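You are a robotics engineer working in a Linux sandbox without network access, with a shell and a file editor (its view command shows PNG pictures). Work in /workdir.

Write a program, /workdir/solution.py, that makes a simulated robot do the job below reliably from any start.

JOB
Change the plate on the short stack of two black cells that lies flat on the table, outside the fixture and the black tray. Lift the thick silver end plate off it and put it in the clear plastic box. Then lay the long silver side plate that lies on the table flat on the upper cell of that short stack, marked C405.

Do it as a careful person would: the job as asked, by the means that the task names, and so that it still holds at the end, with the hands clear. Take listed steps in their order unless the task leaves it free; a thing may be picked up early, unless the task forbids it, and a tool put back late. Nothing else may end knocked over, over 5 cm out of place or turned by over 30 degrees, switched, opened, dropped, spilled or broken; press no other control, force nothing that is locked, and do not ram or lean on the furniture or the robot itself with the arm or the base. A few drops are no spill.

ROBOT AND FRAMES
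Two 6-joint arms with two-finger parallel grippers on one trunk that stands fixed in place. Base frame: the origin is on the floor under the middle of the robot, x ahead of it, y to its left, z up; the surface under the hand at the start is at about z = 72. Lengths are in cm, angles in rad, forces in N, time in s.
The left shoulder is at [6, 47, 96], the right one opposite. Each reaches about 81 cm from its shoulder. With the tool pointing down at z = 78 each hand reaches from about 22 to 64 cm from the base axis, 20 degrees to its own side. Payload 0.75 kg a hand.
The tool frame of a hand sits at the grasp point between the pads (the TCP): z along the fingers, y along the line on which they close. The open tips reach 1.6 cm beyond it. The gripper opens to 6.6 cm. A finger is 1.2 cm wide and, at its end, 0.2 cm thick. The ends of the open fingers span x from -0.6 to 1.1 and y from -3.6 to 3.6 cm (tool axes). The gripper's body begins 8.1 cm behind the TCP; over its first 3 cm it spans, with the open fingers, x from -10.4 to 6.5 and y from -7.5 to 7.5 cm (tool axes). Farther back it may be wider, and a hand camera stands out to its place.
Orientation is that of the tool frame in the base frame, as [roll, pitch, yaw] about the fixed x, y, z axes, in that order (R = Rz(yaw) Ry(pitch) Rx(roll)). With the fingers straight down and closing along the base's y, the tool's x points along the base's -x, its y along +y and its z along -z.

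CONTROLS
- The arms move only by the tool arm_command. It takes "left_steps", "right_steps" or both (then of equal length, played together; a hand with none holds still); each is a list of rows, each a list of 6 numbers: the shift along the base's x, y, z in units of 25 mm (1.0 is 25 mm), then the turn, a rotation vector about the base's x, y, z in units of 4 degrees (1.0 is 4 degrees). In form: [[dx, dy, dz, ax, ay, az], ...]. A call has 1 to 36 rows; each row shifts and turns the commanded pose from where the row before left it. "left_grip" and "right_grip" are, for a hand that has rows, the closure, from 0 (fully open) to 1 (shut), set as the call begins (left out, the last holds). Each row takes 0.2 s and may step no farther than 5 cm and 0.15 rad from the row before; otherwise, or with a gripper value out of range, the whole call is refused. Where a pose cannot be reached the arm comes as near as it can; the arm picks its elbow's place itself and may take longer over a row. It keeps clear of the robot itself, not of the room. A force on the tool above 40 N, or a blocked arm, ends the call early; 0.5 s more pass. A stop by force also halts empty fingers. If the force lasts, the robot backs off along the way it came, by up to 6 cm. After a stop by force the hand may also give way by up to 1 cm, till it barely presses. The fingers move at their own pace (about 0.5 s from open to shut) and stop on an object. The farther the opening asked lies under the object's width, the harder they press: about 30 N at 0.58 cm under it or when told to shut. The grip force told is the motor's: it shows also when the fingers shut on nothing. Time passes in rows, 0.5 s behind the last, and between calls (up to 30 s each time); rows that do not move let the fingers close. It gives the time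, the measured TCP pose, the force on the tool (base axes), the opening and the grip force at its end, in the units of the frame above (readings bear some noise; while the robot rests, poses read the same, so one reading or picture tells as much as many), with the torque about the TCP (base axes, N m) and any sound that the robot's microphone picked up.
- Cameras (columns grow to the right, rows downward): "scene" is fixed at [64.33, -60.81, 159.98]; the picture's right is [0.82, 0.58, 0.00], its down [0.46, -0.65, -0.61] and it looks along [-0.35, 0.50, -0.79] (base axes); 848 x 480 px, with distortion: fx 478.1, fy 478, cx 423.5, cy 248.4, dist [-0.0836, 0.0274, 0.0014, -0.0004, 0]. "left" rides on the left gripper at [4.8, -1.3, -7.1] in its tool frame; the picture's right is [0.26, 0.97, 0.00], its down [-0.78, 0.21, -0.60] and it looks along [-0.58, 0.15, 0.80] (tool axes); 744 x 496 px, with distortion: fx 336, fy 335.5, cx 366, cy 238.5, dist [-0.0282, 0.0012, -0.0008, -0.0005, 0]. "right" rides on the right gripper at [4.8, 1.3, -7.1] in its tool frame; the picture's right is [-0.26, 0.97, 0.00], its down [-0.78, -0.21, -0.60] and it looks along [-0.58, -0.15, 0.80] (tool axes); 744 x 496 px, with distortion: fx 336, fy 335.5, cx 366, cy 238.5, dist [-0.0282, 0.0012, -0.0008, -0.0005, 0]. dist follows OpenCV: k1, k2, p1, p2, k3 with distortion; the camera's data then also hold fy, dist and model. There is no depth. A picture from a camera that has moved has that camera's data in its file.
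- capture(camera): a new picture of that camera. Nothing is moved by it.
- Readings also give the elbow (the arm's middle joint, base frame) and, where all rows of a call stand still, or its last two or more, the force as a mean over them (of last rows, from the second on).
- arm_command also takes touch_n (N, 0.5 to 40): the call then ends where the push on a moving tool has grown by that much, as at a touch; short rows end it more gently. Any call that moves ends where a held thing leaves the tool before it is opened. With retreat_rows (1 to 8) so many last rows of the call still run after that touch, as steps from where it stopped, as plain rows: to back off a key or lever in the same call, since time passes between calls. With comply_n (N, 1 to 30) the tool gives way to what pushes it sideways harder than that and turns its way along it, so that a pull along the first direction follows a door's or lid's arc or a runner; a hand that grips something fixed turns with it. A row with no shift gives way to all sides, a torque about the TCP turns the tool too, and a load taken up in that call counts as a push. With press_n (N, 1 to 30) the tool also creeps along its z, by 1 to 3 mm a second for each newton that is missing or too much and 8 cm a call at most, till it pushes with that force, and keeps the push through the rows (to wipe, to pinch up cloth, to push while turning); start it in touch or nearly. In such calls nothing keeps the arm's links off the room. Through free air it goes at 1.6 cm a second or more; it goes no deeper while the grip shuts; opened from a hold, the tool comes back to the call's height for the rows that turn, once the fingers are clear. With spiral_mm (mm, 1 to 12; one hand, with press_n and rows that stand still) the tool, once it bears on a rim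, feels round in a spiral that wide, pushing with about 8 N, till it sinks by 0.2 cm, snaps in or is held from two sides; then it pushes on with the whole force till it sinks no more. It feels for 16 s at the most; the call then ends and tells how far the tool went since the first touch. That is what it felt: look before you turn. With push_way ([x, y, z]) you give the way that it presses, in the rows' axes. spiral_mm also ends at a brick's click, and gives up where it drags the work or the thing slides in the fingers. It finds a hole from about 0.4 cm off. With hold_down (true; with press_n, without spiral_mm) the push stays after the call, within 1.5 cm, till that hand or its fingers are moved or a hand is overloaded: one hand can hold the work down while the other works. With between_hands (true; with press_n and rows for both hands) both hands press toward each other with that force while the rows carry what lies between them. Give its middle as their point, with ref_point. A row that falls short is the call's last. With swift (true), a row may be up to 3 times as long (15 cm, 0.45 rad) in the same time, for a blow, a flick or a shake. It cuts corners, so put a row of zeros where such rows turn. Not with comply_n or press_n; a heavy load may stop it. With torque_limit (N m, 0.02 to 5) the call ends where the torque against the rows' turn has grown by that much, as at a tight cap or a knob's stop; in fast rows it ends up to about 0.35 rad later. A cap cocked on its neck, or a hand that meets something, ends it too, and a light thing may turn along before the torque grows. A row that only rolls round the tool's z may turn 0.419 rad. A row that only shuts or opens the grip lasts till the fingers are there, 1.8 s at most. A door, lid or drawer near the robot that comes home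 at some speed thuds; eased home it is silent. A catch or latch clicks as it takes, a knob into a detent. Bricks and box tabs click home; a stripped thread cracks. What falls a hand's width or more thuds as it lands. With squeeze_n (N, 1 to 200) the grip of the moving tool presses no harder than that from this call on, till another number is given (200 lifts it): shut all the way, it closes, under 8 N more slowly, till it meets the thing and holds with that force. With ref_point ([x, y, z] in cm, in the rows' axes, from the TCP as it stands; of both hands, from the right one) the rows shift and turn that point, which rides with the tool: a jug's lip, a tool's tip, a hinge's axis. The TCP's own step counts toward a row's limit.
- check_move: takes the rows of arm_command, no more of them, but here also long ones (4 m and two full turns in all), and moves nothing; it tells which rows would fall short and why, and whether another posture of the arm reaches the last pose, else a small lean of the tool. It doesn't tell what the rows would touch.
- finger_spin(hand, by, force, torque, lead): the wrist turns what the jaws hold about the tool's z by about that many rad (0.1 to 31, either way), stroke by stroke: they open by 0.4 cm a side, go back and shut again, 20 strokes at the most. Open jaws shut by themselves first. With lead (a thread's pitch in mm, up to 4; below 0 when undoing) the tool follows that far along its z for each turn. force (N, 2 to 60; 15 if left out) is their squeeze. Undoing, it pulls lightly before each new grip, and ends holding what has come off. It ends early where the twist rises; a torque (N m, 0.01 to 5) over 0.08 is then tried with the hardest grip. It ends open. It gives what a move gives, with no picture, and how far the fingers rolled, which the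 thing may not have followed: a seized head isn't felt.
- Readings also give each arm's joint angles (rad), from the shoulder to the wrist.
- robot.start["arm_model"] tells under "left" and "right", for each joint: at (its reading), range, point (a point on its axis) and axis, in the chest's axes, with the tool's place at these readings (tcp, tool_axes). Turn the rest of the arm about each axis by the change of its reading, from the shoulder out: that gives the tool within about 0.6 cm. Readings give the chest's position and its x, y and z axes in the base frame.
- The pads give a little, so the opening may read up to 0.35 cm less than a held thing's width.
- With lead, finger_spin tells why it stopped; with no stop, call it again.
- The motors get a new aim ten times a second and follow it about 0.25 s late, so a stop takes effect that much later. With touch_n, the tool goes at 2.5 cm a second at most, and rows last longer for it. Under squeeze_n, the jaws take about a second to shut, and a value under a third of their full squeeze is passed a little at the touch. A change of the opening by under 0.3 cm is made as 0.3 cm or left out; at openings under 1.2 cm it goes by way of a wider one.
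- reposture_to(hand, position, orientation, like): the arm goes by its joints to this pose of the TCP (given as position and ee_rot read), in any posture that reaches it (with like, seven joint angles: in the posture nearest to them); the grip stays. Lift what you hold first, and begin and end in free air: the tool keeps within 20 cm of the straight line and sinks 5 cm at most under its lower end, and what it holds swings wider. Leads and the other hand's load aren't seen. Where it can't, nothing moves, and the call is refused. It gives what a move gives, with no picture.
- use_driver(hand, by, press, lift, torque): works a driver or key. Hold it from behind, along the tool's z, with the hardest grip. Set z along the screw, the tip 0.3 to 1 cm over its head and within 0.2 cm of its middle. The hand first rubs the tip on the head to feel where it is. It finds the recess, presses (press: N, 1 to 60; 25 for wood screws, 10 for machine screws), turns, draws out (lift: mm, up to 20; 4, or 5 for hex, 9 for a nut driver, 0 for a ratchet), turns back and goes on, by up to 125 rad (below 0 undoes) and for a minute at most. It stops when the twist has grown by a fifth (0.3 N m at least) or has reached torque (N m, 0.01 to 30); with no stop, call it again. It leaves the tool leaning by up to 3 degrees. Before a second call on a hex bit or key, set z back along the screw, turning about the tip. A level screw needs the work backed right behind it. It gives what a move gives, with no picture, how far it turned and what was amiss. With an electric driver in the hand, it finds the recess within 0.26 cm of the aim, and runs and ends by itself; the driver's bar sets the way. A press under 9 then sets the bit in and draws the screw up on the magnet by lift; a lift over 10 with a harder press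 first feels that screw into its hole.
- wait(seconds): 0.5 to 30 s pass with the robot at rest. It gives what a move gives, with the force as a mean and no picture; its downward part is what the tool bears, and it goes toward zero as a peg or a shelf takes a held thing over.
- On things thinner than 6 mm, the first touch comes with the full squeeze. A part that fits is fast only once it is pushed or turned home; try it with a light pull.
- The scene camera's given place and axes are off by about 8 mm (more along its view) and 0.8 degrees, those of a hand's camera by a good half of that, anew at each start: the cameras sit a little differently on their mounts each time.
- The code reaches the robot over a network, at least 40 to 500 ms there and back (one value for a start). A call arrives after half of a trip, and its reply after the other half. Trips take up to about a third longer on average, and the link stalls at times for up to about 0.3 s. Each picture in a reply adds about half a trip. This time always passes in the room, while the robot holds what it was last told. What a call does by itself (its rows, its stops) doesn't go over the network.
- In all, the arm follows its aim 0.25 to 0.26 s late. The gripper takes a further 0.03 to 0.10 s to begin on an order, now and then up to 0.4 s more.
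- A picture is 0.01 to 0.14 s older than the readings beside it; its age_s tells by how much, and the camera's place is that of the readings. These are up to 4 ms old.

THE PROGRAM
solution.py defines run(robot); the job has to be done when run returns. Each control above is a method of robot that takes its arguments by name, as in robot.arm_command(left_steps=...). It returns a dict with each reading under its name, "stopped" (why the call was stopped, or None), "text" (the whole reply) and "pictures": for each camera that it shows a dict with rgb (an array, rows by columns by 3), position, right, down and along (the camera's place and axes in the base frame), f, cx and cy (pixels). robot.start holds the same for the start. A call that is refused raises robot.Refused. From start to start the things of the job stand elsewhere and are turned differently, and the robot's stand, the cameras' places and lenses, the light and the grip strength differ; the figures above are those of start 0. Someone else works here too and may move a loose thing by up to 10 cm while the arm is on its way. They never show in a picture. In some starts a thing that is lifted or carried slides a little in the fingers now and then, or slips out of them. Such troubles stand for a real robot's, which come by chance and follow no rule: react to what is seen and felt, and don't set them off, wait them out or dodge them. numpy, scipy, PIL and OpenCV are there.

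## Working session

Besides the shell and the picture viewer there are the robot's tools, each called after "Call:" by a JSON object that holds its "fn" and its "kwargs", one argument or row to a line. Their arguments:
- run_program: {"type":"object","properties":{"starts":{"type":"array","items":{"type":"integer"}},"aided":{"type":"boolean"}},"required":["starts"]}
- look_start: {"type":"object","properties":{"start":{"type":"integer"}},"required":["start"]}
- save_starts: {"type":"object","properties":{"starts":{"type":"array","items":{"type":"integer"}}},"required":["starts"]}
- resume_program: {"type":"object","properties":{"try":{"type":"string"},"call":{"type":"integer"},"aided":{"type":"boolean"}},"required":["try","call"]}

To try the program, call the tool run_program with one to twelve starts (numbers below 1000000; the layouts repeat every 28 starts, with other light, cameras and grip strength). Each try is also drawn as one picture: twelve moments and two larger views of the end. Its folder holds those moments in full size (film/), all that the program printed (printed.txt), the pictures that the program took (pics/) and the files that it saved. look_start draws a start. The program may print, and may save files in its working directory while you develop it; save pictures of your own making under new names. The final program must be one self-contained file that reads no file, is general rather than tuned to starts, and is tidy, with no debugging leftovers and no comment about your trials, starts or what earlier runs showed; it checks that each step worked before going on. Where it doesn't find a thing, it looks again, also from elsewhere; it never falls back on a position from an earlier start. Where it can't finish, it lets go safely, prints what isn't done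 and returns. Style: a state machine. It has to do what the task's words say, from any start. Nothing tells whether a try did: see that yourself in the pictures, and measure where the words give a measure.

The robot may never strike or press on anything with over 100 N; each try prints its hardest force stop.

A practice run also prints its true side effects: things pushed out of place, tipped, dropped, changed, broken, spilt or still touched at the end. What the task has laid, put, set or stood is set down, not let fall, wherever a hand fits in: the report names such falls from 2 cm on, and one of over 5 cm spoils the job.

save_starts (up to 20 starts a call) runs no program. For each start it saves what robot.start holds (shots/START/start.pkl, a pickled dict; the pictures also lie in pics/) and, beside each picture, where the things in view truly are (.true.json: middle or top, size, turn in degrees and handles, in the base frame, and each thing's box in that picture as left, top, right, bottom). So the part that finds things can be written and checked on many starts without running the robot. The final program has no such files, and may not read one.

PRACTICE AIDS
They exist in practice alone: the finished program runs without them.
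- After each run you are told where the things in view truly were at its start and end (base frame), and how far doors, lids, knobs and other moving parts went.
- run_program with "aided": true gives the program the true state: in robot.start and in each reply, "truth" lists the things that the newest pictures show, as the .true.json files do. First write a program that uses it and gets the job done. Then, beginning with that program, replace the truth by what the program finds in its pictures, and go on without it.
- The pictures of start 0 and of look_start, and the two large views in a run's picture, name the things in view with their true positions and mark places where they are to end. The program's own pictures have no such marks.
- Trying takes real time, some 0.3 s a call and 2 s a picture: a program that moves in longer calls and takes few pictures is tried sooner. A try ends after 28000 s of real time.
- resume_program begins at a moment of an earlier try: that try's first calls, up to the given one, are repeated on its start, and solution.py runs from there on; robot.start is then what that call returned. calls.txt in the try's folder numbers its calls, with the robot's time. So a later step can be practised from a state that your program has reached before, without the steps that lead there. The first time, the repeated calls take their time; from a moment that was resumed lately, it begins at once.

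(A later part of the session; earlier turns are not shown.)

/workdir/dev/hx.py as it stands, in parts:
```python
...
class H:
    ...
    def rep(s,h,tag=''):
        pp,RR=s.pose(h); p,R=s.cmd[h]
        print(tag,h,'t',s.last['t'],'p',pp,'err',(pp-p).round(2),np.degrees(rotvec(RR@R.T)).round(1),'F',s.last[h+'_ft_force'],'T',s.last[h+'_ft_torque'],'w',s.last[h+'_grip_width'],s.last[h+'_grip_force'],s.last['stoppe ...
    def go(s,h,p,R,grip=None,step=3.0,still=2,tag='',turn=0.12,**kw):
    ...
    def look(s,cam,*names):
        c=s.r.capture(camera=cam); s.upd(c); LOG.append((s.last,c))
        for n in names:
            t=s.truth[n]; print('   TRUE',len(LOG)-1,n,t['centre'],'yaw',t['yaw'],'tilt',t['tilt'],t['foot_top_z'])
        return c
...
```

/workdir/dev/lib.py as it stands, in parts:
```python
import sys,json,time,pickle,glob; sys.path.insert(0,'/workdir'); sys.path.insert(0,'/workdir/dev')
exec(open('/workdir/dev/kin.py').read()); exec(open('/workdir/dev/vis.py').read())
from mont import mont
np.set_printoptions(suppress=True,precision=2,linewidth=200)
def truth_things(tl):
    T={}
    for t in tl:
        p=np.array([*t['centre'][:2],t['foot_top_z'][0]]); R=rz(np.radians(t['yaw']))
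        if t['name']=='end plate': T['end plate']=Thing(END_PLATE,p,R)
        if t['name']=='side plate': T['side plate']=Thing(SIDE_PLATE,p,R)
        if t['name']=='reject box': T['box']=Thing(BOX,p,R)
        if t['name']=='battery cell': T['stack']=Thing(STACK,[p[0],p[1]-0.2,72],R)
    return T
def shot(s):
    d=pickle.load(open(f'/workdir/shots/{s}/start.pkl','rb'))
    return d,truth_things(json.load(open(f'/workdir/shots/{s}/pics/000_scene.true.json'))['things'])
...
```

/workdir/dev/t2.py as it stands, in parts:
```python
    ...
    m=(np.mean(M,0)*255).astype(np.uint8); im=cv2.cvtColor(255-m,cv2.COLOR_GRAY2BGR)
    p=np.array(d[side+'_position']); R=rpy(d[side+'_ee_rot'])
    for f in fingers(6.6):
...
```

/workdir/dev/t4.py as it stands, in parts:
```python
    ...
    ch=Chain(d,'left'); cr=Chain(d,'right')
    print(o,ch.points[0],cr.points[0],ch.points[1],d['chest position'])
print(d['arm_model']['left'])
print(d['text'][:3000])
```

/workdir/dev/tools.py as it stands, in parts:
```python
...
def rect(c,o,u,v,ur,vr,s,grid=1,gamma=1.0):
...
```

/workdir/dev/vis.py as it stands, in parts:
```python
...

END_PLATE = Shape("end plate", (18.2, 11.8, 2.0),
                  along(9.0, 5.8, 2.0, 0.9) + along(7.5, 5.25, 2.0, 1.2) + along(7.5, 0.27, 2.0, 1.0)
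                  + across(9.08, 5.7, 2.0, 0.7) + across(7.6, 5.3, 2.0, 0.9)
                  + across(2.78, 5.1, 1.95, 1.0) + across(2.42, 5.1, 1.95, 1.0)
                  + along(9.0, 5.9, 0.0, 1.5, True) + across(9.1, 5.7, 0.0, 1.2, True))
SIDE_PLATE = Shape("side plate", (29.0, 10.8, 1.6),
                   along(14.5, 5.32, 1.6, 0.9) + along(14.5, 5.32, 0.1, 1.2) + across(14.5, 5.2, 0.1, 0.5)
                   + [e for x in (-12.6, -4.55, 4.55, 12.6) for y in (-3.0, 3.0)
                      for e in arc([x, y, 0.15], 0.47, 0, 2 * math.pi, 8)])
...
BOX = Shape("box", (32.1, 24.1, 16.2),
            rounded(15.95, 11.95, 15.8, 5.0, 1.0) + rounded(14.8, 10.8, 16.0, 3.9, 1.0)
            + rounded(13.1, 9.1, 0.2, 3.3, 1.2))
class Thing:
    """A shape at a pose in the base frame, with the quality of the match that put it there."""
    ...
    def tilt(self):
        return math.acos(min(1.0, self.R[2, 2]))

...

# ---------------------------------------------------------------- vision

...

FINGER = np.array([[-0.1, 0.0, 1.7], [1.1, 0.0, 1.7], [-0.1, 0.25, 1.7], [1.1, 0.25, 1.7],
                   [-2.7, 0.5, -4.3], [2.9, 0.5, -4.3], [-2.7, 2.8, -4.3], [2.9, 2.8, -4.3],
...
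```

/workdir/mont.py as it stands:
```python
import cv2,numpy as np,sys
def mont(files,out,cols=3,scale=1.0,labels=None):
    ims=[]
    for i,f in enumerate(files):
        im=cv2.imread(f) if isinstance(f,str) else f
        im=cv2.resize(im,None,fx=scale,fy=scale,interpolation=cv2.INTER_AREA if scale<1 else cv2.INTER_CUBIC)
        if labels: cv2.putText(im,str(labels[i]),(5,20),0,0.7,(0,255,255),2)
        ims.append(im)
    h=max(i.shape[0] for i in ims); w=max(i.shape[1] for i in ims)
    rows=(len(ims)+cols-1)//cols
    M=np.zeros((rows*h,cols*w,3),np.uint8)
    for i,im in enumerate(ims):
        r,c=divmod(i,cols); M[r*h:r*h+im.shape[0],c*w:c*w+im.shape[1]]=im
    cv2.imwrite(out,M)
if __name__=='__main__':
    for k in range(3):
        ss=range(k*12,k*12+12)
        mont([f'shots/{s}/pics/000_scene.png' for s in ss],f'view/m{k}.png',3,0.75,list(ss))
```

View /workdir/view/m0.png

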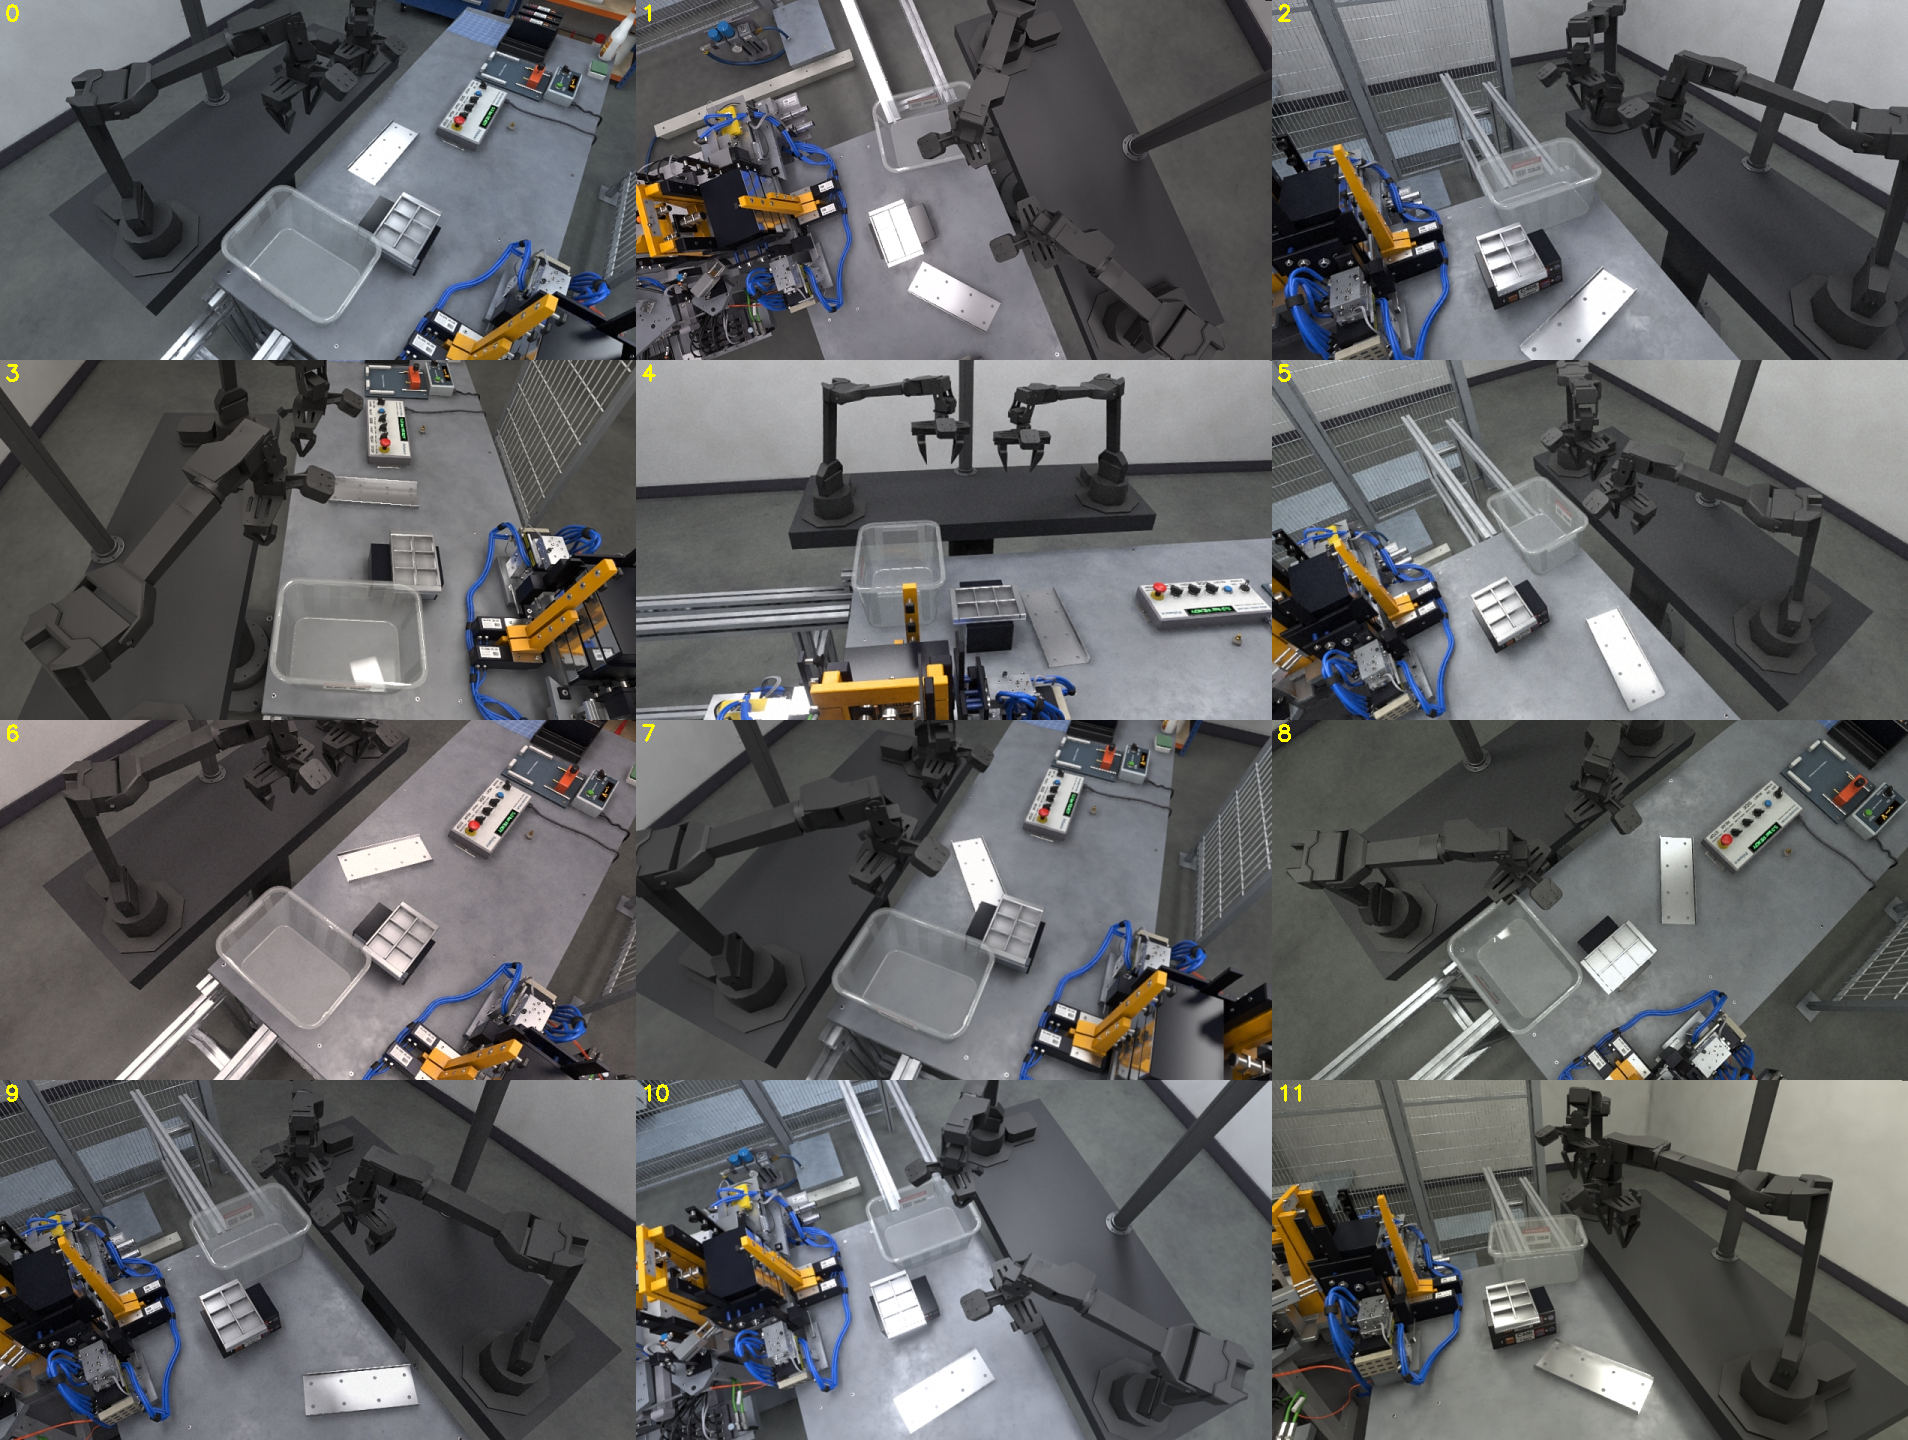

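```bash
cd /workdir && cat > dev/t5.py <<'EOF'
exec(open('/workdir/dev/lib.py').read())
from tools import rect
ims=[]
for s,z in((1,72),(3,72),(6,72),(1,84),(3,84),(6,84)):
    d,T=shot(s); c=d['pictures']['scene']; p=T['stack'].position
    ims.append(rect(c,[p[0],p[1],z],np.array([1,0,0.]),np.array([0,-1,0.]),(-38,42),(-60,45),7,grid=5))
    print(s,np.array(c['position'])-p)
mont(ims,'view/a.png',3,1.0)
EOF
python3 dev/t5.py
```

```text
1 [-14.22   6.52 115.55]
3 [-19.21 -55.32  90.95]
6 [ 10.23 -43.71  96.9 ]
1 [-14.22   6.52 115.55]
3 [-19.21 -55.32  90.95]
6 [ 10.23 -43.71  96.9 ]
```

View /workdir/view/a.png

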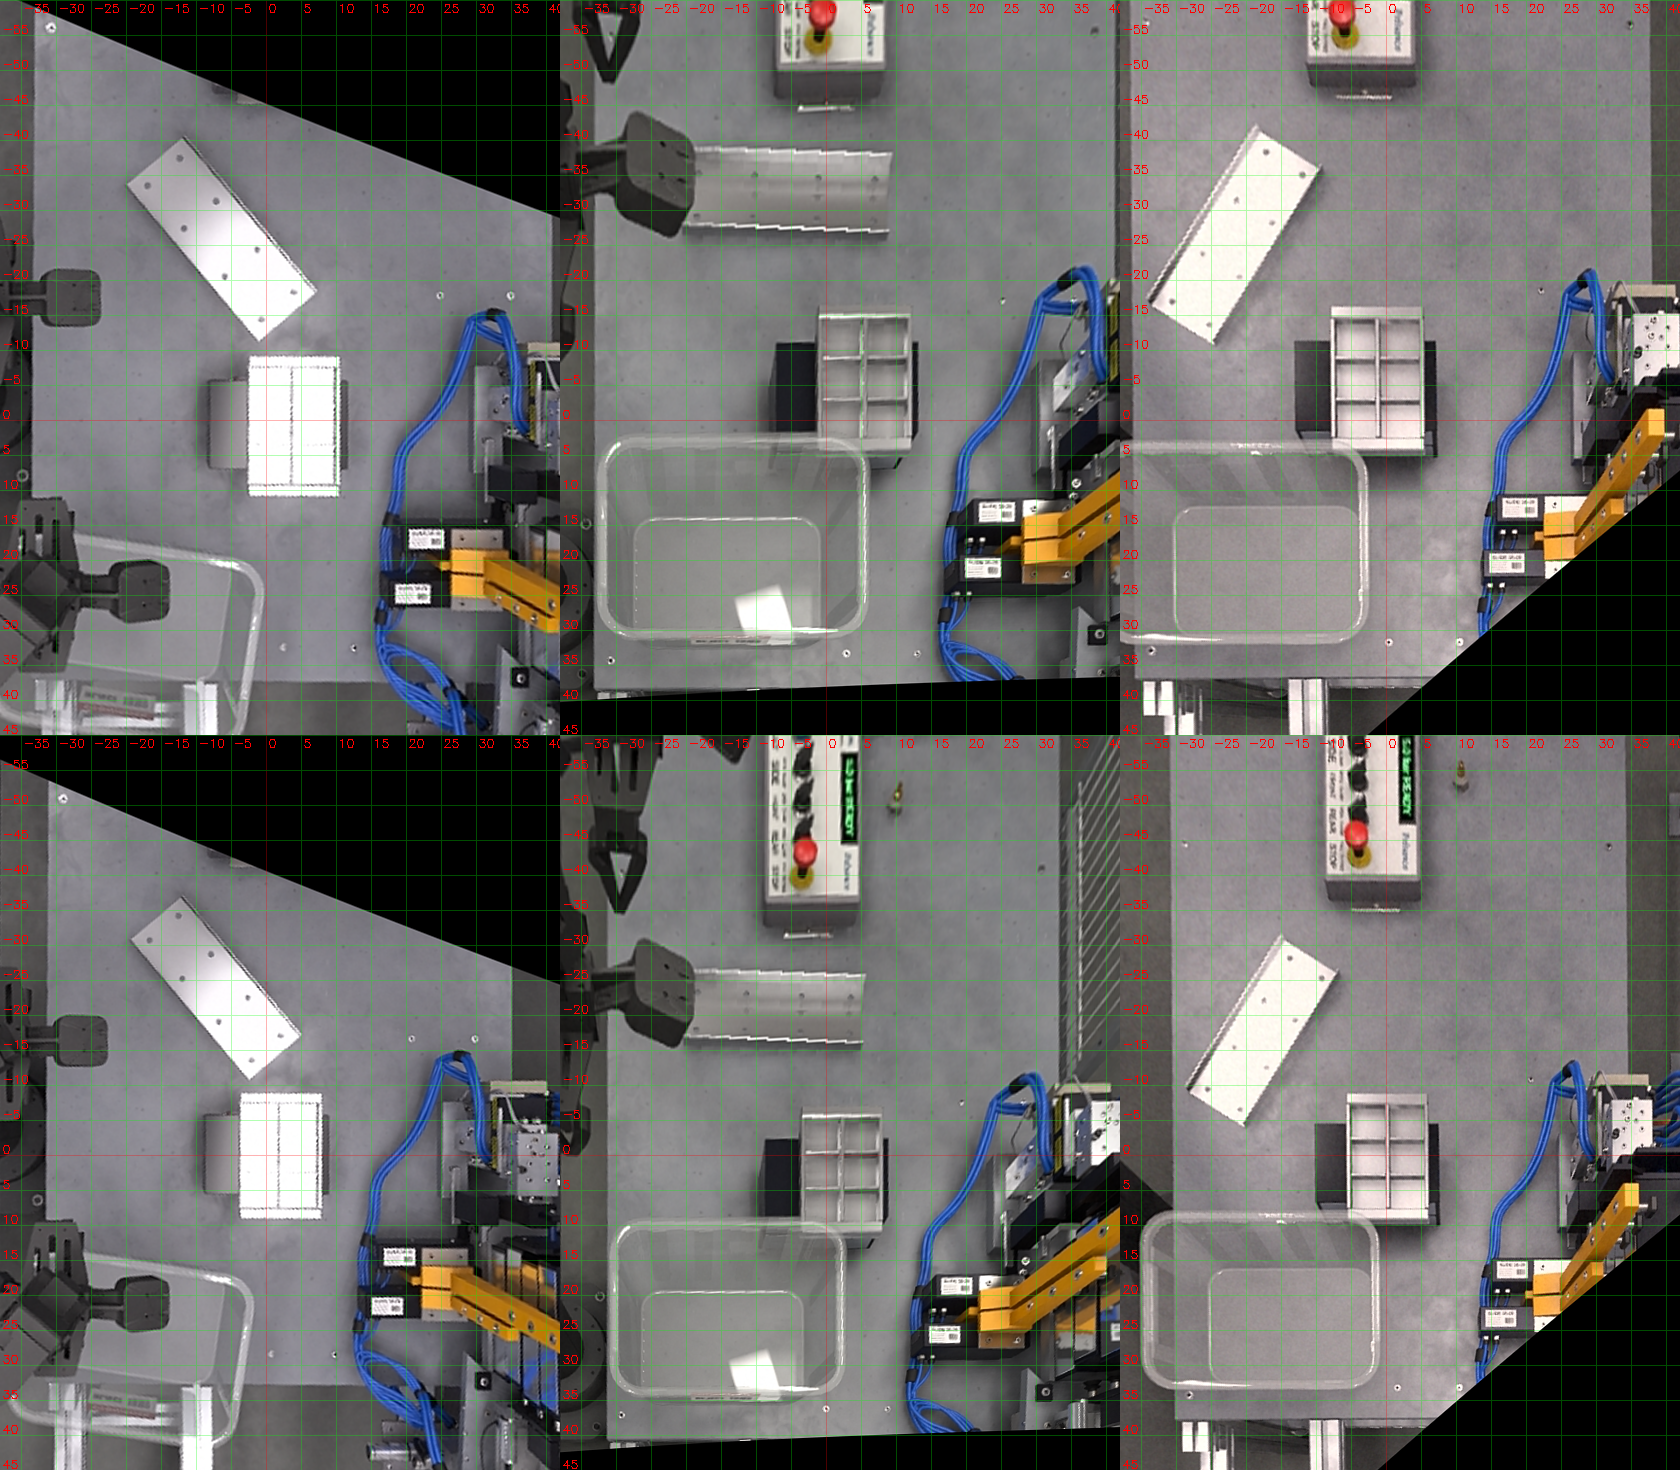

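```bash
cd /workdir && mkdir -p src && cat > src/a_head.py <<'EOF'
"""Change the plate on the short stack of cells.

The end plate is pinched by a rib and set down in the clear box; the side plate is then pinched by a
flange and laid on the upper cell. Parts are found by fitting their edges to the pictures, and each
move is planned against what was seen. Lengths are in cm, angles in rad, all in the base frame.

A hand's pose is [x, y, z, heading, lean, roll]: the place of the fingertips, the way they point seen
from above, how far they lean that way from straight down, and their sideways tilt.
"""
import copy
import itertools
import math
from collections import namedtuple

import cv2
import numpy as np
from scipy.spatial.transform import Rotation

DEG = math.pi / 180
TABLE = 72.0


class Setback(Exception):
    """A step didn't work; the job goes on from a fresh look."""


# ---------------------------------------------------------------- geometry

def rot(vector):
    return cv2.Rodrigues(np.array(vector, float))[0]


def rz(angle):
    return rot([0, 0, angle])


def wrap(angle, period=2 * math.pi):
    return (angle + period / 2) % period - period / 2


def unit(angle):
    """Level unit vectors at these angles from the base's x."""
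    return np.stack([np.cos(angle), np.sin(angle), np.zeros_like(angle)], -1)


def turned(points, angle):
    """Points turned about the vertical."""
    x, y, z, c, s = np.broadcast_arrays(points[..., 0], points[..., 1], points[..., 2], np.cos(angle), np.sin(angle))
    return np.stack([c * x - s * y, s * x + c * y, z], -1)


def dot(a, b):
    return (a * b).sum(-1)


def length(vectors):
    return np.linalg.norm(vectors, axis=-1)


def grid(*axes):
    return np.array(list(itertools.product(*axes)), float)


def raised(pose, height):
    return pose + np.array([0, 0, height, 0, 0, 0])

EOF
python3 - <<'EOF'
v=open('/workdir/dev/vis.py').read()
i=v.index('# ---------------------------------------------------------------- vision')
open('/workdir/src/b_shapes.py','w').write(v[:i])
j=v.index('FINGER = np.array')
open('/workdir/src/c_vision.py','w').write(v[i:j])
EOF
cat > src/d_arm.py <<'EOF'
# ---------------------------------------------------------------- arms

TIP = np.array([0.9, 0.0, 1.6])
DOWN = np.diag([-1.0, 1.0, -1.0])
FINGER = np.array([[-0.1, 0.0, 1.7], [1.1, 0.0, 1.7], [-0.1, 0.25, 1.7], [1.1, 0.25, 1.7],
                   [-2.7, 0.5, -4.3], [2.9, 0.5, -4.3], [-2.7, 2.8, -4.3], [2.9, 2.8, -4.3],
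                   [2.7, 0.4, -3.2], [2.7, 2.6, -3.2], [-2.0, 0.7, -7.0], [2.0, 0.7, -7.0], [2.0, 2.8, -7.0]])
HAND = np.array(  # balls (x, y, z, radius) in the tool frame: fingers, camera, rail, motor, bracket, wrist
    [[0, y, -2.2, 1.2] for y in (-3, 3)] + [[x, y, -4.6, 1.4] for x in (-1.5, 1.5) for y in (-3.4, 3.4)]
    + [[5.3, y, -7.8, 1.2] for y in (-1.3, 1.3)]
    + [[x, y, -8.2, 1.2] for x in (-0.8, 0.8) for y in (-6.3, -3.5, 3.5, 6.3)] + [[-1.5, 0, -11, 3]]
    + [[x, y, -11.2, 2.3] for x in (-7.5, -10.2) for y in (-1.1, 1.1)] + [[0, 0, z, 4.2] for z in (-15.5, -18, -21)])
LIMB_RADIUS = 3.3
FULL_OPENING = 6.6
MAX_REACH = 58.4

Posture = namedtuple("Posture", "elbow wrist bearing reach shoulder_lift forearm_roll wrist_bend hand_roll")


def orientation(poses):
    """The tool's axes at hand poses."""
    angles = np.reshape(poses[..., 3:] * [1, -1, 1], (-1, 3))
    return Rotation.from_euler("ZYX", angles).as_matrix().reshape(poses.shape[:-1] + (3, 3)) @ DOWN


class Arm:
    """One arm: where it is, which poses it can take, and its moves."""

    def __init__(self, robot, side):
        self.robot, self.side = robot, side
        self.outward = 1 if side == "left" else -1
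        model = robot.start["arm_model"][side]
        _, shoulder, _, elbow, _, wrist, _ = np.array(model["point"])
        self.shoulder = shoulder + robot.start["chest position"]
        self.upper, self.fore, self.hand = length(np.array([elbow - shoulder, wrist - elbow, model["tcp"] - wrist]))
        self.twist = np.eye(3)  # how the hand is really turned from its reading, in tool axes
        self.read(robot.start)

    def read(self, reply):
        self.tcp = np.array(reply[self.side + "_position"])
        self.R_read = Rotation.from_euler("xyz", reply[self.side + "_ee_rot"]).as_matrix()
        self.opening = reply[self.side + "_grip_width"]

    @property
    def R(self):
        return self.R_read @ self.twist

    @property
    def pose(self):
        return np.r_[self.tcp + self.R @ TIP, Rotation.from_matrix(self.R @ DOWN).as_euler("ZYX") * [1, -1, 1]]

    def posture(self, poses):
        R = orientation(poses)
        R_read = R @ self.twist.T
        fingers, closing = R_read[..., 2], R_read[..., 1]
        wrist = poses[..., :3] - R @ TIP - self.hand * fingers
        span = wrist - self.shoulder
        reach, bearing = length(span), np.arctan2(span[..., 1], span[..., 0])
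        fold = (self.upper ** 2 + reach ** 2 - self.fore ** 2) / (2 * self.upper * reach)
        lift = np.arcsin(span[..., 2] / reach) + np.arccos(np.clip(fold, -1, 1))
        elbow = self.shoulder + self.upper * turned(unit(lift)[..., [0, 2, 1]], bearing)
        forearm = (wrist - elbow) / length(wrist - elbow)[..., None]
        left = unit(bearing + math.pi / 2)
        hinge = np.cross(forearm, fingers)
        return Posture(elbow, wrist, bearing, reach, lift,
                       np.arctan2(dot(fingers, left), dot(fingers, np.cross(left, forearm))),
                       np.arctan2(length(hinge), dot(forearm, fingers)),
                       np.arctan2(dot(np.cross(hinge, closing), fingers), dot(hinge, closing)))

    def ease(self, poses):
        """How far each joint is from its limit: 0 at the limit, 1 or more with room to spare."""
        p = self.posture(poses)
        return np.stack([(MAX_REACH - p.reach) / 2.5, (p.reach - 19) / 5, (p.shoulder_lift - 11 * DEG) / (5 * DEG),
                         (p.wrist_bend - 14 * DEG) / (12 * DEG), (121 * DEG - p.wrist_bend) / (8 * DEG),
                         (160 * DEG - abs(p.forearm_roll)) / (25 * DEG), (168 * DEG - abs(p.hand_roll)) / (12 * DEG),
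                         (115 * DEG - abs(p.bearing)) / (15 * DEG)], -1)

    def balls(self, poses):
        """Centres and radii of balls that cover the hand and the forearm."""
        R, p = orientation(poses), self.posture(poses)
        hand = poses[..., None, :3] + (HAND[:, :3] - TIP) @ np.swapaxes(R, -1, -2)
        limb = p.wrist[..., None, :] + np.linspace(0.15, 1, 7)[:, None] * (p.elbow - p.wrist)[..., None, :]
        return np.concatenate([hand, limb], -2), np.r_[HAND[:, 3], [LIMB_RADIUS] * 7]

    def fingers(self):
        """The two fingers as convex bodies in the base frame."""
        return [(FINGER + [0, self.opening / 2, 0]) * [1, s, 1] @ self.R.T + self.tcp for s in (1, -1)]

    def bodies(self):
        """Convex bodies that cover the whole arm."""
        centres, radii = self.balls(self.pose)
        corners = grid((-1, 1), (-1, 1), (-1, 1)) * 0.85
        upper_arm = np.r_[centres[-1] + 4 * corners, self.shoulder + 4 * corners]
        return [c + r * corners for c, r in zip(centres, radii)] + [upper_arm] + self.fingers()

    def within_reach(self, pose, spare=1.0):
        """The pose, drawn level toward the shoulder as far as is needed to reach it."""
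        p = self.posture(pose)
        height = p.wrist[2] - self.shoulder[2]
        excess = length(p.wrist[:2] - self.shoulder[:2]) - math.sqrt((MAX_REACH - spare) ** 2 - height ** 2)
        return pose - np.r_[max(excess, 0) * unit(p.bearing), 0, 0, 0]

    def between(self, first, last, step=3.0):
        """Poses from one to another, with the wrist on a straight line and the hand never wound up."""
        ends = np.array([first, last])
        p = self.posture(ends)
        ends[:, 3] = p.bearing + wrap(ends[:, 3] - p.bearing)
        change = ends[1] - ends[0]
        size = max(length(change[:3]), length(p.wrist[1] - p.wrist[0]), 30 * length(change[3:]))
        share = np.linspace(0, 1, max(1, math.ceil(1.5 * size / step)) + 1)[:, None]
        share = share * share * (3 - 2 * share)
        poses = ends[0] + share * change
        poses[:, :3] += p.wrist[0] + share * (p.wrist[1] - p.wrist[0]) - self.posture(poses).wrist
        return poses

EOF
cat > src/e_plan.py <<'EOF'
# ---------------------------------------------------------------- planning

class Block(namedtuple("Block", "centre half top yaw")):
    """An upright solid, from the floor to its top."""

    def gap(self, points):
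        outside = abs(turned(points - [*self.centre[:2], 0], -self.yaw)[..., :2]) - self.half
        outside = np.concatenate([outside, points[..., 2:] - self.top], -1)
        return length(np.maximum(outside, 0)) + np.minimum(outside.max(-1), 0)


class Walls(namedtuple("Walls", "box")):
    """The sloping walls and the rim of the box."""

    def gap(self, points):
        local = self.box.local(points)
        height = np.clip(local[..., 2], 0, BOX.size[2])
        outline = length(np.maximum(abs(local[..., :2]) - [9.8, 5.8], 0)) - np.interp(height, [0, 16.2], [3.3, 5.1])
        rim = np.interp(height, [13, 14.5], [0.15, 1.2])
        return np.hypot(np.maximum(np.maximum(-outline, outline - rim), 0), local[..., 2] - height)


def block_of(thing):
    return Block(thing.position, thing.shape.size[:2] / 2, thing.position[2] + thing.shape.size[2], thing.yaw)


TABLE_TOP = Block(np.zeros(2), np.array([200, 200]), TABLE, 0)
PLATFORM = Block(np.zeros(2), np.array([19, 62]), 83.5, 0)
TRUNK = Block(np.array([-3, 0]), np.array([5, 5]), 200, 0)

Grip = namedtuple("Grip", "x y z heading lean slew cost droop")
Leg = namedtuple("Leg", "arm grip pick place final cost")


def end_plate_grips():
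    """Pinches of the middle rib, which balance the plate, and of a cross rib, which reach farther."""
    middle = [Grip(0.4 * math.cos(heading), 0, 0.5, heading, lean * DEG, slew * DEG, (lean / 45) ** 4 + (slew / 17) ** 2, 0)
              for heading, lean, slew in grid((0, math.pi), range(5, 40, 5), range(-20, 21, 5))]
    cross = [Grip(x, -1.6 * math.sin(heading), 0.5, heading, lean * DEG, slew * DEG, 1 + (lean / 50) ** 4 + (slew / 17) ** 2, 2)
             for x, heading, lean, slew in grid((-2.6, 2.6), (-math.pi / 2, math.pi / 2), (15, 25, 35, 40, 45), range(-20, 21, 5))]
    return Grip(*np.array(middle + cross).T)


def side_plate_grips():
    """Pinches of either flange, at its middle or a little short of it."""
    return Grip(*np.array([
        Grip((0.4 - short) * math.cos(heading), y, 0.15, heading, lean * DEG, 0, (lean / 60) ** 4 + (short / 3) ** 2, short / 2)
        for y, heading, lean, short in grid((-5.3, 5.3), (0, math.pi), (0, 15, 25, 35, 40, 45), (0, 1, 2, 3, 4))]).T)


GRIPS = {END_PLATE: end_plate_grips(), SIDE_PLATE: side_plate_grips()}


def hand_poses(spots, grip, slewed):
    """The hand's poses for a part at spots (x, y, z, yaw), one row a spot and one column a grip."""
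    yaw = spots[:, 3:]
    tips = spots[:, None, :3] + turned(np.stack(np.atleast_1d(grip.x, grip.y, grip.z), -1), yaw)
    angles = np.broadcast_arrays(yaw + grip.heading + slewed * grip.slew, grip.lean, 0.0)
    return np.concatenate([tips, np.stack(angles, -1)], -1)


def outline(shape):
    """Points round the underside of a part."""
    steps = np.linspace(-0.5, 0.5, 9)
    return np.r_[grid(steps, (-0.5, 0.5), [0]), grid((-0.5, 0.5), steps[2:-2:2], [0])] * shape.size


def load_of(shape, grip):
    """The outline of a held part, from the fingertips, with x along the hand's heading."""
    return turned(outline(shape) - [grip.x, grip.y, grip.z + grip.droop], -grip.heading)


def spot_of(thing):
    return np.r_[thing.position, thing.yaw]


def penalty(margins):
    """Zero where all margins are 1 or more, growing toward 0, and endless below it."""
    return np.where(margins.min(-1) < 0, np.inf, (np.clip(1 - margins, 0, 1) ** 2).sum(-1))


class Room:
    """The obstacles that an arm has to keep clear of."""

    def __init__(self, obstacles):
        self.obstacles = obstacles

    def gap(self, points):
        return np.min([obstacle.gap(points) for obstacle in self.obstacles], 0)

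    def hand_gap(self, arm, poses):
        centres, radii = arm.balls(poses)
        return (self.gap(centres) - radii).min(-1)

    def pose_cost(self, arm, poses):
        cost = 2 * penalty(arm.ease(poses))
        able = np.isfinite(cost)
        if able.any():
            cost[able] += 4 * penalty((self.hand_gap(arm, poses[able])[:, None] - 0.9) / 1.6)
        return cost

    def spot_cost(self, shape, spots):
        """The cost of setting a part down at spots, by the room left round it."""
        points = spots[:, None, :3] + turned(outline(shape), spots[:, 3:]) + [0, 0, 1]
        beside = [np.where(obstacle.top > spots[:, 2:3] + 0.5, obstacle._replace(top=200).gap(points), 9)
                  if isinstance(obstacle, Block) else obstacle.gap(points) for obstacle in self.obstacles]
        return 3 * penalty((np.min(beside, (0, 2))[:, None] - 0.8) / 2.2)

    def passable(self, arm, stops, margin, load=None):
        """Whether the arm can go through these poses, keeping a margin or what it has at either end."""
        poses = np.concatenate([arm.between(a, b) for a, b in zip(stops, stops[1:])])
        gaps, ease = self.hand_gap(arm, poses), arm.ease(poses)
        if load is not None:
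            gaps = np.minimum(gaps, self.gap(poses[:, None, :3] + turned(load, poses[:, 3:4])).min(-1))
        away = length(poses[:, None, :3] - poses[[0, -1], :3])
        needed = np.minimum(margin, (gaps[[0, -1]] - 0.3 + 0.1 * away).min(-1))
        return (gaps >= needed).all() and (ease >= np.minimum(0, ease[0] - 0.1)).all()

    def route(self, arm, first, last, load=None):
        """The stops on a clear way from one pose to another, or None."""
        lowest = max(first[2], last[2])
        for margin, climb in itertools.product((4.0, 2.5), (0, 3, 6, 9, 12, 16, 20)):
            up, over = (arm.within_reach(np.r_[pose[:2], lowest + climb, pose[3:]]) for pose in (first, last))
            middle = np.median(arm.between(up, over), 0)
            detours = [middle + [dx, dy * arm.outward, 0, turn, 0, 0] for dx, dy, turn in grid((0, -7, 7), (0, 7), (0, -0.7, 0.7))]
            if load is None:
                detours += [middle * [1, 1, 1, 1, 0, 0]]
            for stops in [[last]] * (climb == 0) + [[up, over, last]] + [[up, d, over, last] for d in detours[1:]]:
                if self.passable(arm, [first] + stops, margin, load):
                    return stops
        return None


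def legs(rooms, part, goals, stages):
    """Ways to pick a part up and set it down at a goal, or at a stage on the way to one; best first.

    Goals and stages are rows of (x, y, z, yaw, cost); `rooms` gives each arm's obstacles.
    """
    grips = GRIPS[part.shape]
    spots = np.r_[goals, stages]
    picks, places, onward = {}, {}, np.full(len(stages), np.inf)
    for arm, room in rooms.items():
        picks[arm] = grips.cost + room.pose_cost(arm, hand_poses(np.r_[[spot_of(part)], stages[:, :4]], grips, True))
        places[arm] = (spots[:, 4] + room.spot_cost(part.shape, spots))[:, None] + room.pose_cost(arm, hand_poses(spots[:, :4], grips, False))
        finish = places[arm][:len(goals)].min(0)
        onward = np.minimum(onward, (picks[arm][1:] + finish).min(1))
    found = []
    for arm in rooms:
        total = picks[arm][0] + places[arm] + np.r_[np.zeros(len(goals)), onward][:, None]
        for g in np.flatnonzero(np.isfinite(total.min(0))):
            grip = Grip(*np.array(grips)[:, g])
            for s in np.argsort(total[:, g])[:3]:
                if np.isfinite(total[s, g]):
                    found.append(Leg(arm, grip, hand_poses(spot_of(part)[None], grip, True)[0, 0],
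                                     hand_poses(spots[s:s + 1, :4], grip, False)[0, 0], s < len(goals), total[s, g]))
    return sorted(found, key=lambda leg: leg.cost)

EOF
cat > dev/p1.py <<'EOF'
import sys,json,time,pickle,glob; sys.path.insert(0,'/workdir')
for f in('a_head','b_shapes','c_vision','d_arm','e_plan'): exec(open(f'/workdir/src/{f}.py').read())
np.set_printoptions(suppress=True,precision=1,linewidth=220)
src=open('/workdir/dev/lib.py').read(); exec(src[src.index('def truth_things'):])
class R_: pass
def relative(thing, rows):
    rows=np.array(rows); return np.c_[thing.position+turned(rows[:,:3],thing.yaw),rows[:,3]+thing.yaw,rows[:,4]]
for s in range(28):
    d,T=shot(s); r=R_(); r.start=d; arms=[Arm(r,'left'),Arm(r,'right')]
    st=T['stack']; p=st.position; b=p+[-2.9,49.8,0]
    obs=[TABLE_TOP,PLATFORM,TRUNK,block_of(st),Walls(T['box']),Block(p+[51,-23,0],np.array([30,40]),130,0),Block(p+[44,-42,0],np.array([30,40]),79,0),
         Block(b+[2.5,11,0],np.array([8,19]),77.5,0),Block(b+[0,11,0],np.array([3.5,15]),81.5,0)]
    rooms={a:Room(obs) for a in arms}
    for name in('end plate','side plate'):
        part=T[name]; t0=time.time(); out=f'{s:2d} {name[:4]}'
        if name=='end plate':
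            goals=relative(T['box'],[[x,0,0.25,yaw,(x/3)**2] for x,yaw in grid(range(-2,3),(0,math.pi))])
            stages=relative(st,[[x,y,9,yaw,1.5+(x/7)**2+(y/3)**2] for x,y,yaw in grid((-4.5,-2.5,0,2.5,4.5),(-1.5,0,1.5),np.arange(0,360,15)*DEG)])
        else:
            goals=relative(st,[[x,y,9,yaw*DEG+half,(yaw/18)**2+(x*x+y*y)/1.0] for x,y,yaw,half in grid((-1.2,-0.6,0,0.6,1.2),(-1.2,-0.6,0,0.6,1.2),range(-40,41,5),(0,math.pi))])
            stages=np.array([[x,p[1]+y,TABLE,yaw,2] for x,y,yaw in grid(range(38,60,5),range(16,33,5),np.arange(0,360,20)*DEG)])
        for k in range(3):
            L=legs(rooms,part,goals,stages); 
            for n,l in enumerate(L[:20]):
                load=load_of(part.shape,l.grip)
                rt=rooms[l.arm].route(l.arm,l.arm.within_reach(raised(l.pick,5+l.grip.droop),0.3),l.arm.within_reach(raised(l.place,5+l.grip.droop),0.3),load)
                if rt is not None: break
            if not L: out+=' NONE'; break
            g=l.grip; c=l.place[:3]-turned(np.array([g.x,g.y,g.z]),l.place[3]-g.heading); yaw=l.place[3]-g.heading
            out+=f' | {l.arm.side[0]}#{n} c{l.cost:.1f} g({g.x:.1f},{g.y:.1f}) l{g.lean/DEG:.0f} s{g.slew/DEG:.0f} h{wrap(l.pick[3])/DEG:.0f}>{wrap(l.place[3])/DEG:.0f} at{(c-(T["box"] if l.final and name=="end plate" else st).position)[:2]} gap{rooms[l.arm].hand_gap(l.arm,np.array([l.pick,l.place]))} r{l.arm.posture(np.array([l.pick,l.place])).reach} rt{None if rt is None else (len(rt),round(max(q[2] for q in rt)))}'
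            if l.final: break
            part=Thing(part.shape,c,rz(yaw))
        print(out,'%.1fs'%(time.time()-t0))
EOF
python3 dev/p1.py
```

```text
Traceback (most recent call last):
  File "/workdir/dev/p1.py", line 23, in <module>
    L=legs(rooms,part,goals,stages);
  File "<string>", line 144, in legs
  File "<string>", line 104, in spot_cost
  File "<string>", line 48, in turned
ValueError: shape mismatch: objects cannot be broadcast to a single shape.  Mismatch is between arg 0 with shape (24,) and arg 3 with shape (370, 2).
```

```bash
cd /workdir && sed -i 's/turned(outline(shape), spots\[:, 3:\])/turned(outline(shape), spots[:, 3:4])/' src/e_plan.py && python3 dev/p1.py
```

```text
Still running in the background as job /tmp/bash_jobs.1000/73bc4d352356 (pid 1851).
```

```bash
cat /tmp/bash_jobs.1000/73bc4d352356/stdout; kill -- -$(cat /tmp/bash_jobs.1000/73bc4d352356/pid); cd /workdir; sed -i 's/for s in range(28):/for s in map(int,sys.argv[1:] or range(28)):/' dev/p1.py; timeout 200 python3 -m cProfile -s cumtime dev/p1.py 0 | head -50
```

```text
 0 end  | r#1 c5.5 g(-0.4,0.0) l30 s-5 h85>0 at[-4.5  0. ] gap[2.1 2.8] r[56.4 51.2] rt(1, 86) | r#0 c3.1 g(-0.4,0.0) l10 s0 h0>-180 at[0. 0.] gap[3.2 1.1] r[56.3 38.5] rt(3, 92) 9.8s
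 0 side | l#0 c1.5 g(1.6,-5.3) l45 s0 h-92>-10 at[0. 0.] gap[2.3 2.3] r[36.2 56.8] rt(4, 87) 3.8s
         2923888 function calls (2909253 primitive calls) in 14.238 seconds

   Ordered by: cumulative time

   ncalls  tottime  percall  cumtime  percall filename:lineno(function)
    383/1    0.012    0.000   14.242   14.242 {built-in method builtins.exec}
        1    0.004    0.004   14.242   14.242 p1.py:1(<module>)
        3    0.009    0.003   10.721    3.574 <string>:134(legs)
       12    0.023    0.002   10.446    0.870 <string>:95(pose_cost)
      441    0.013    0.000    9.118    0.021 <string>:91(hand_gap)
      867    0.012    0.000    8.513    0.010 <string>:88(gap)
     6984    1.643    0.000    7.547    0.001 <string>:6(gap)
    57672    5.029    0.000    5.029    0.000 {method 'reduce' of 'numpy.ufunc' objects}
     4316    0.453    0.000    3.859    0.001 <string>:52(posture)
     6984    0.005    0.000    2.946    0.000 {method 'max' of 'numpy.ndarray' objects}
     6984    0.003    0.000    2.941    0.000 _methods.py:41(_amax)
        4    0.003    0.001    2.930    0.733 <string>:119(route)
      426    0.022    0.000    2.888    0.007 <string>:109(passable)
     4757    2.379    0.001    2.413    0.001 <string>:20(orientation)
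      438    0.020    0.000    2.377    0.005 <string>:70(ease)
    26354    0.025    0.000    2.008    0.000 <string>:56(length)
    26398    0.558    0.000    1.979    0.000 _linalg.py:2623(norm)
       56    0.003    0.000    1.593    0.028 __init__.py:1(<module>)
    13560    0.590    0.000    1.208    0.000 <string>:46(turned)
      441    0.214    0.000    1.170    0.003 <string>:78(balls)
     1687    0.048    0.000    1.037    0.001 <string>:103(between)
      873    0.209    0.000    0.619    0.001 <string>:15(gap)
    12948    0.193    0.000    0.615    0.000 numeric.py:1556(cross)
    470/6    0.004    0.000    0.540    0.090 <frozen importlib._bootstrap>:1349(_find_and_load)
    469/6    0.002    0.000    0.540    0.090 <frozen importlib._bootstrap>:1304(_find_and_load_unlocked)
    448/7    0.002    0.000    0.539    0.077 <frozen importlib._bootstrap>:911(_load_unlocked)
    363/6    0.001    0.000    0.539    0.090 <frozen importlib._bootstrap_external>:1017(exec_module)
  1103/12    0.002    0.000    0.538    0.045 <frozen importlib._bootstrap>:480(_call_with_frames_removed)
    454/7    0.001    0.000    0.503    0.072 {built-in method builtins.__import__}
    26326    0.442    0.000    0.463    0.000 shape_base.py:380(stack)
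     9318    0.411    0.000    0.411    0.000 {built-in method builtins.abs}
      880    0.002    0.000    0.409    0.000 fromnumeric.py:3190(min)
      887    0.004    0.000    0.407    0.000 fromnumeric.py:69(_wrapreduction)
    38844    0.090    0.000    0.341    0.000 numeric.py:1482(moveaxis)
   339/88    0.001    0.000    0.336    0.004 <frozen importlib._bootstrap>:1398(_handle_fromlist)
    64/27    0.000    0.000    0.334    0.012 <frozen importlib._bootstrap_external>:1323(exec_module)
    64/27    0.011    0.000    0.334    0.012 {built-in method _imp.exec_dynamic}
    15378    0.047    0.000    0.252    0.000 _stride_tricks_impl.py:481(broadcast_arrays)
    21580    0.064    0.000    0.224    0.000 <string>:52(dot)
        1    0.000    0.000    0.220    0.220 _kdtree.py:1(<module>)
    77714    0.135    0.000    0.210    0.000 numeric.py:1420(normalize_axis_tuple)
        2    0.000    0.000    0.199    0.100 _base.py:1(<module>)
        1    0.000    0.000    0.190    0.190 _sputils.py:1(<module>)
```

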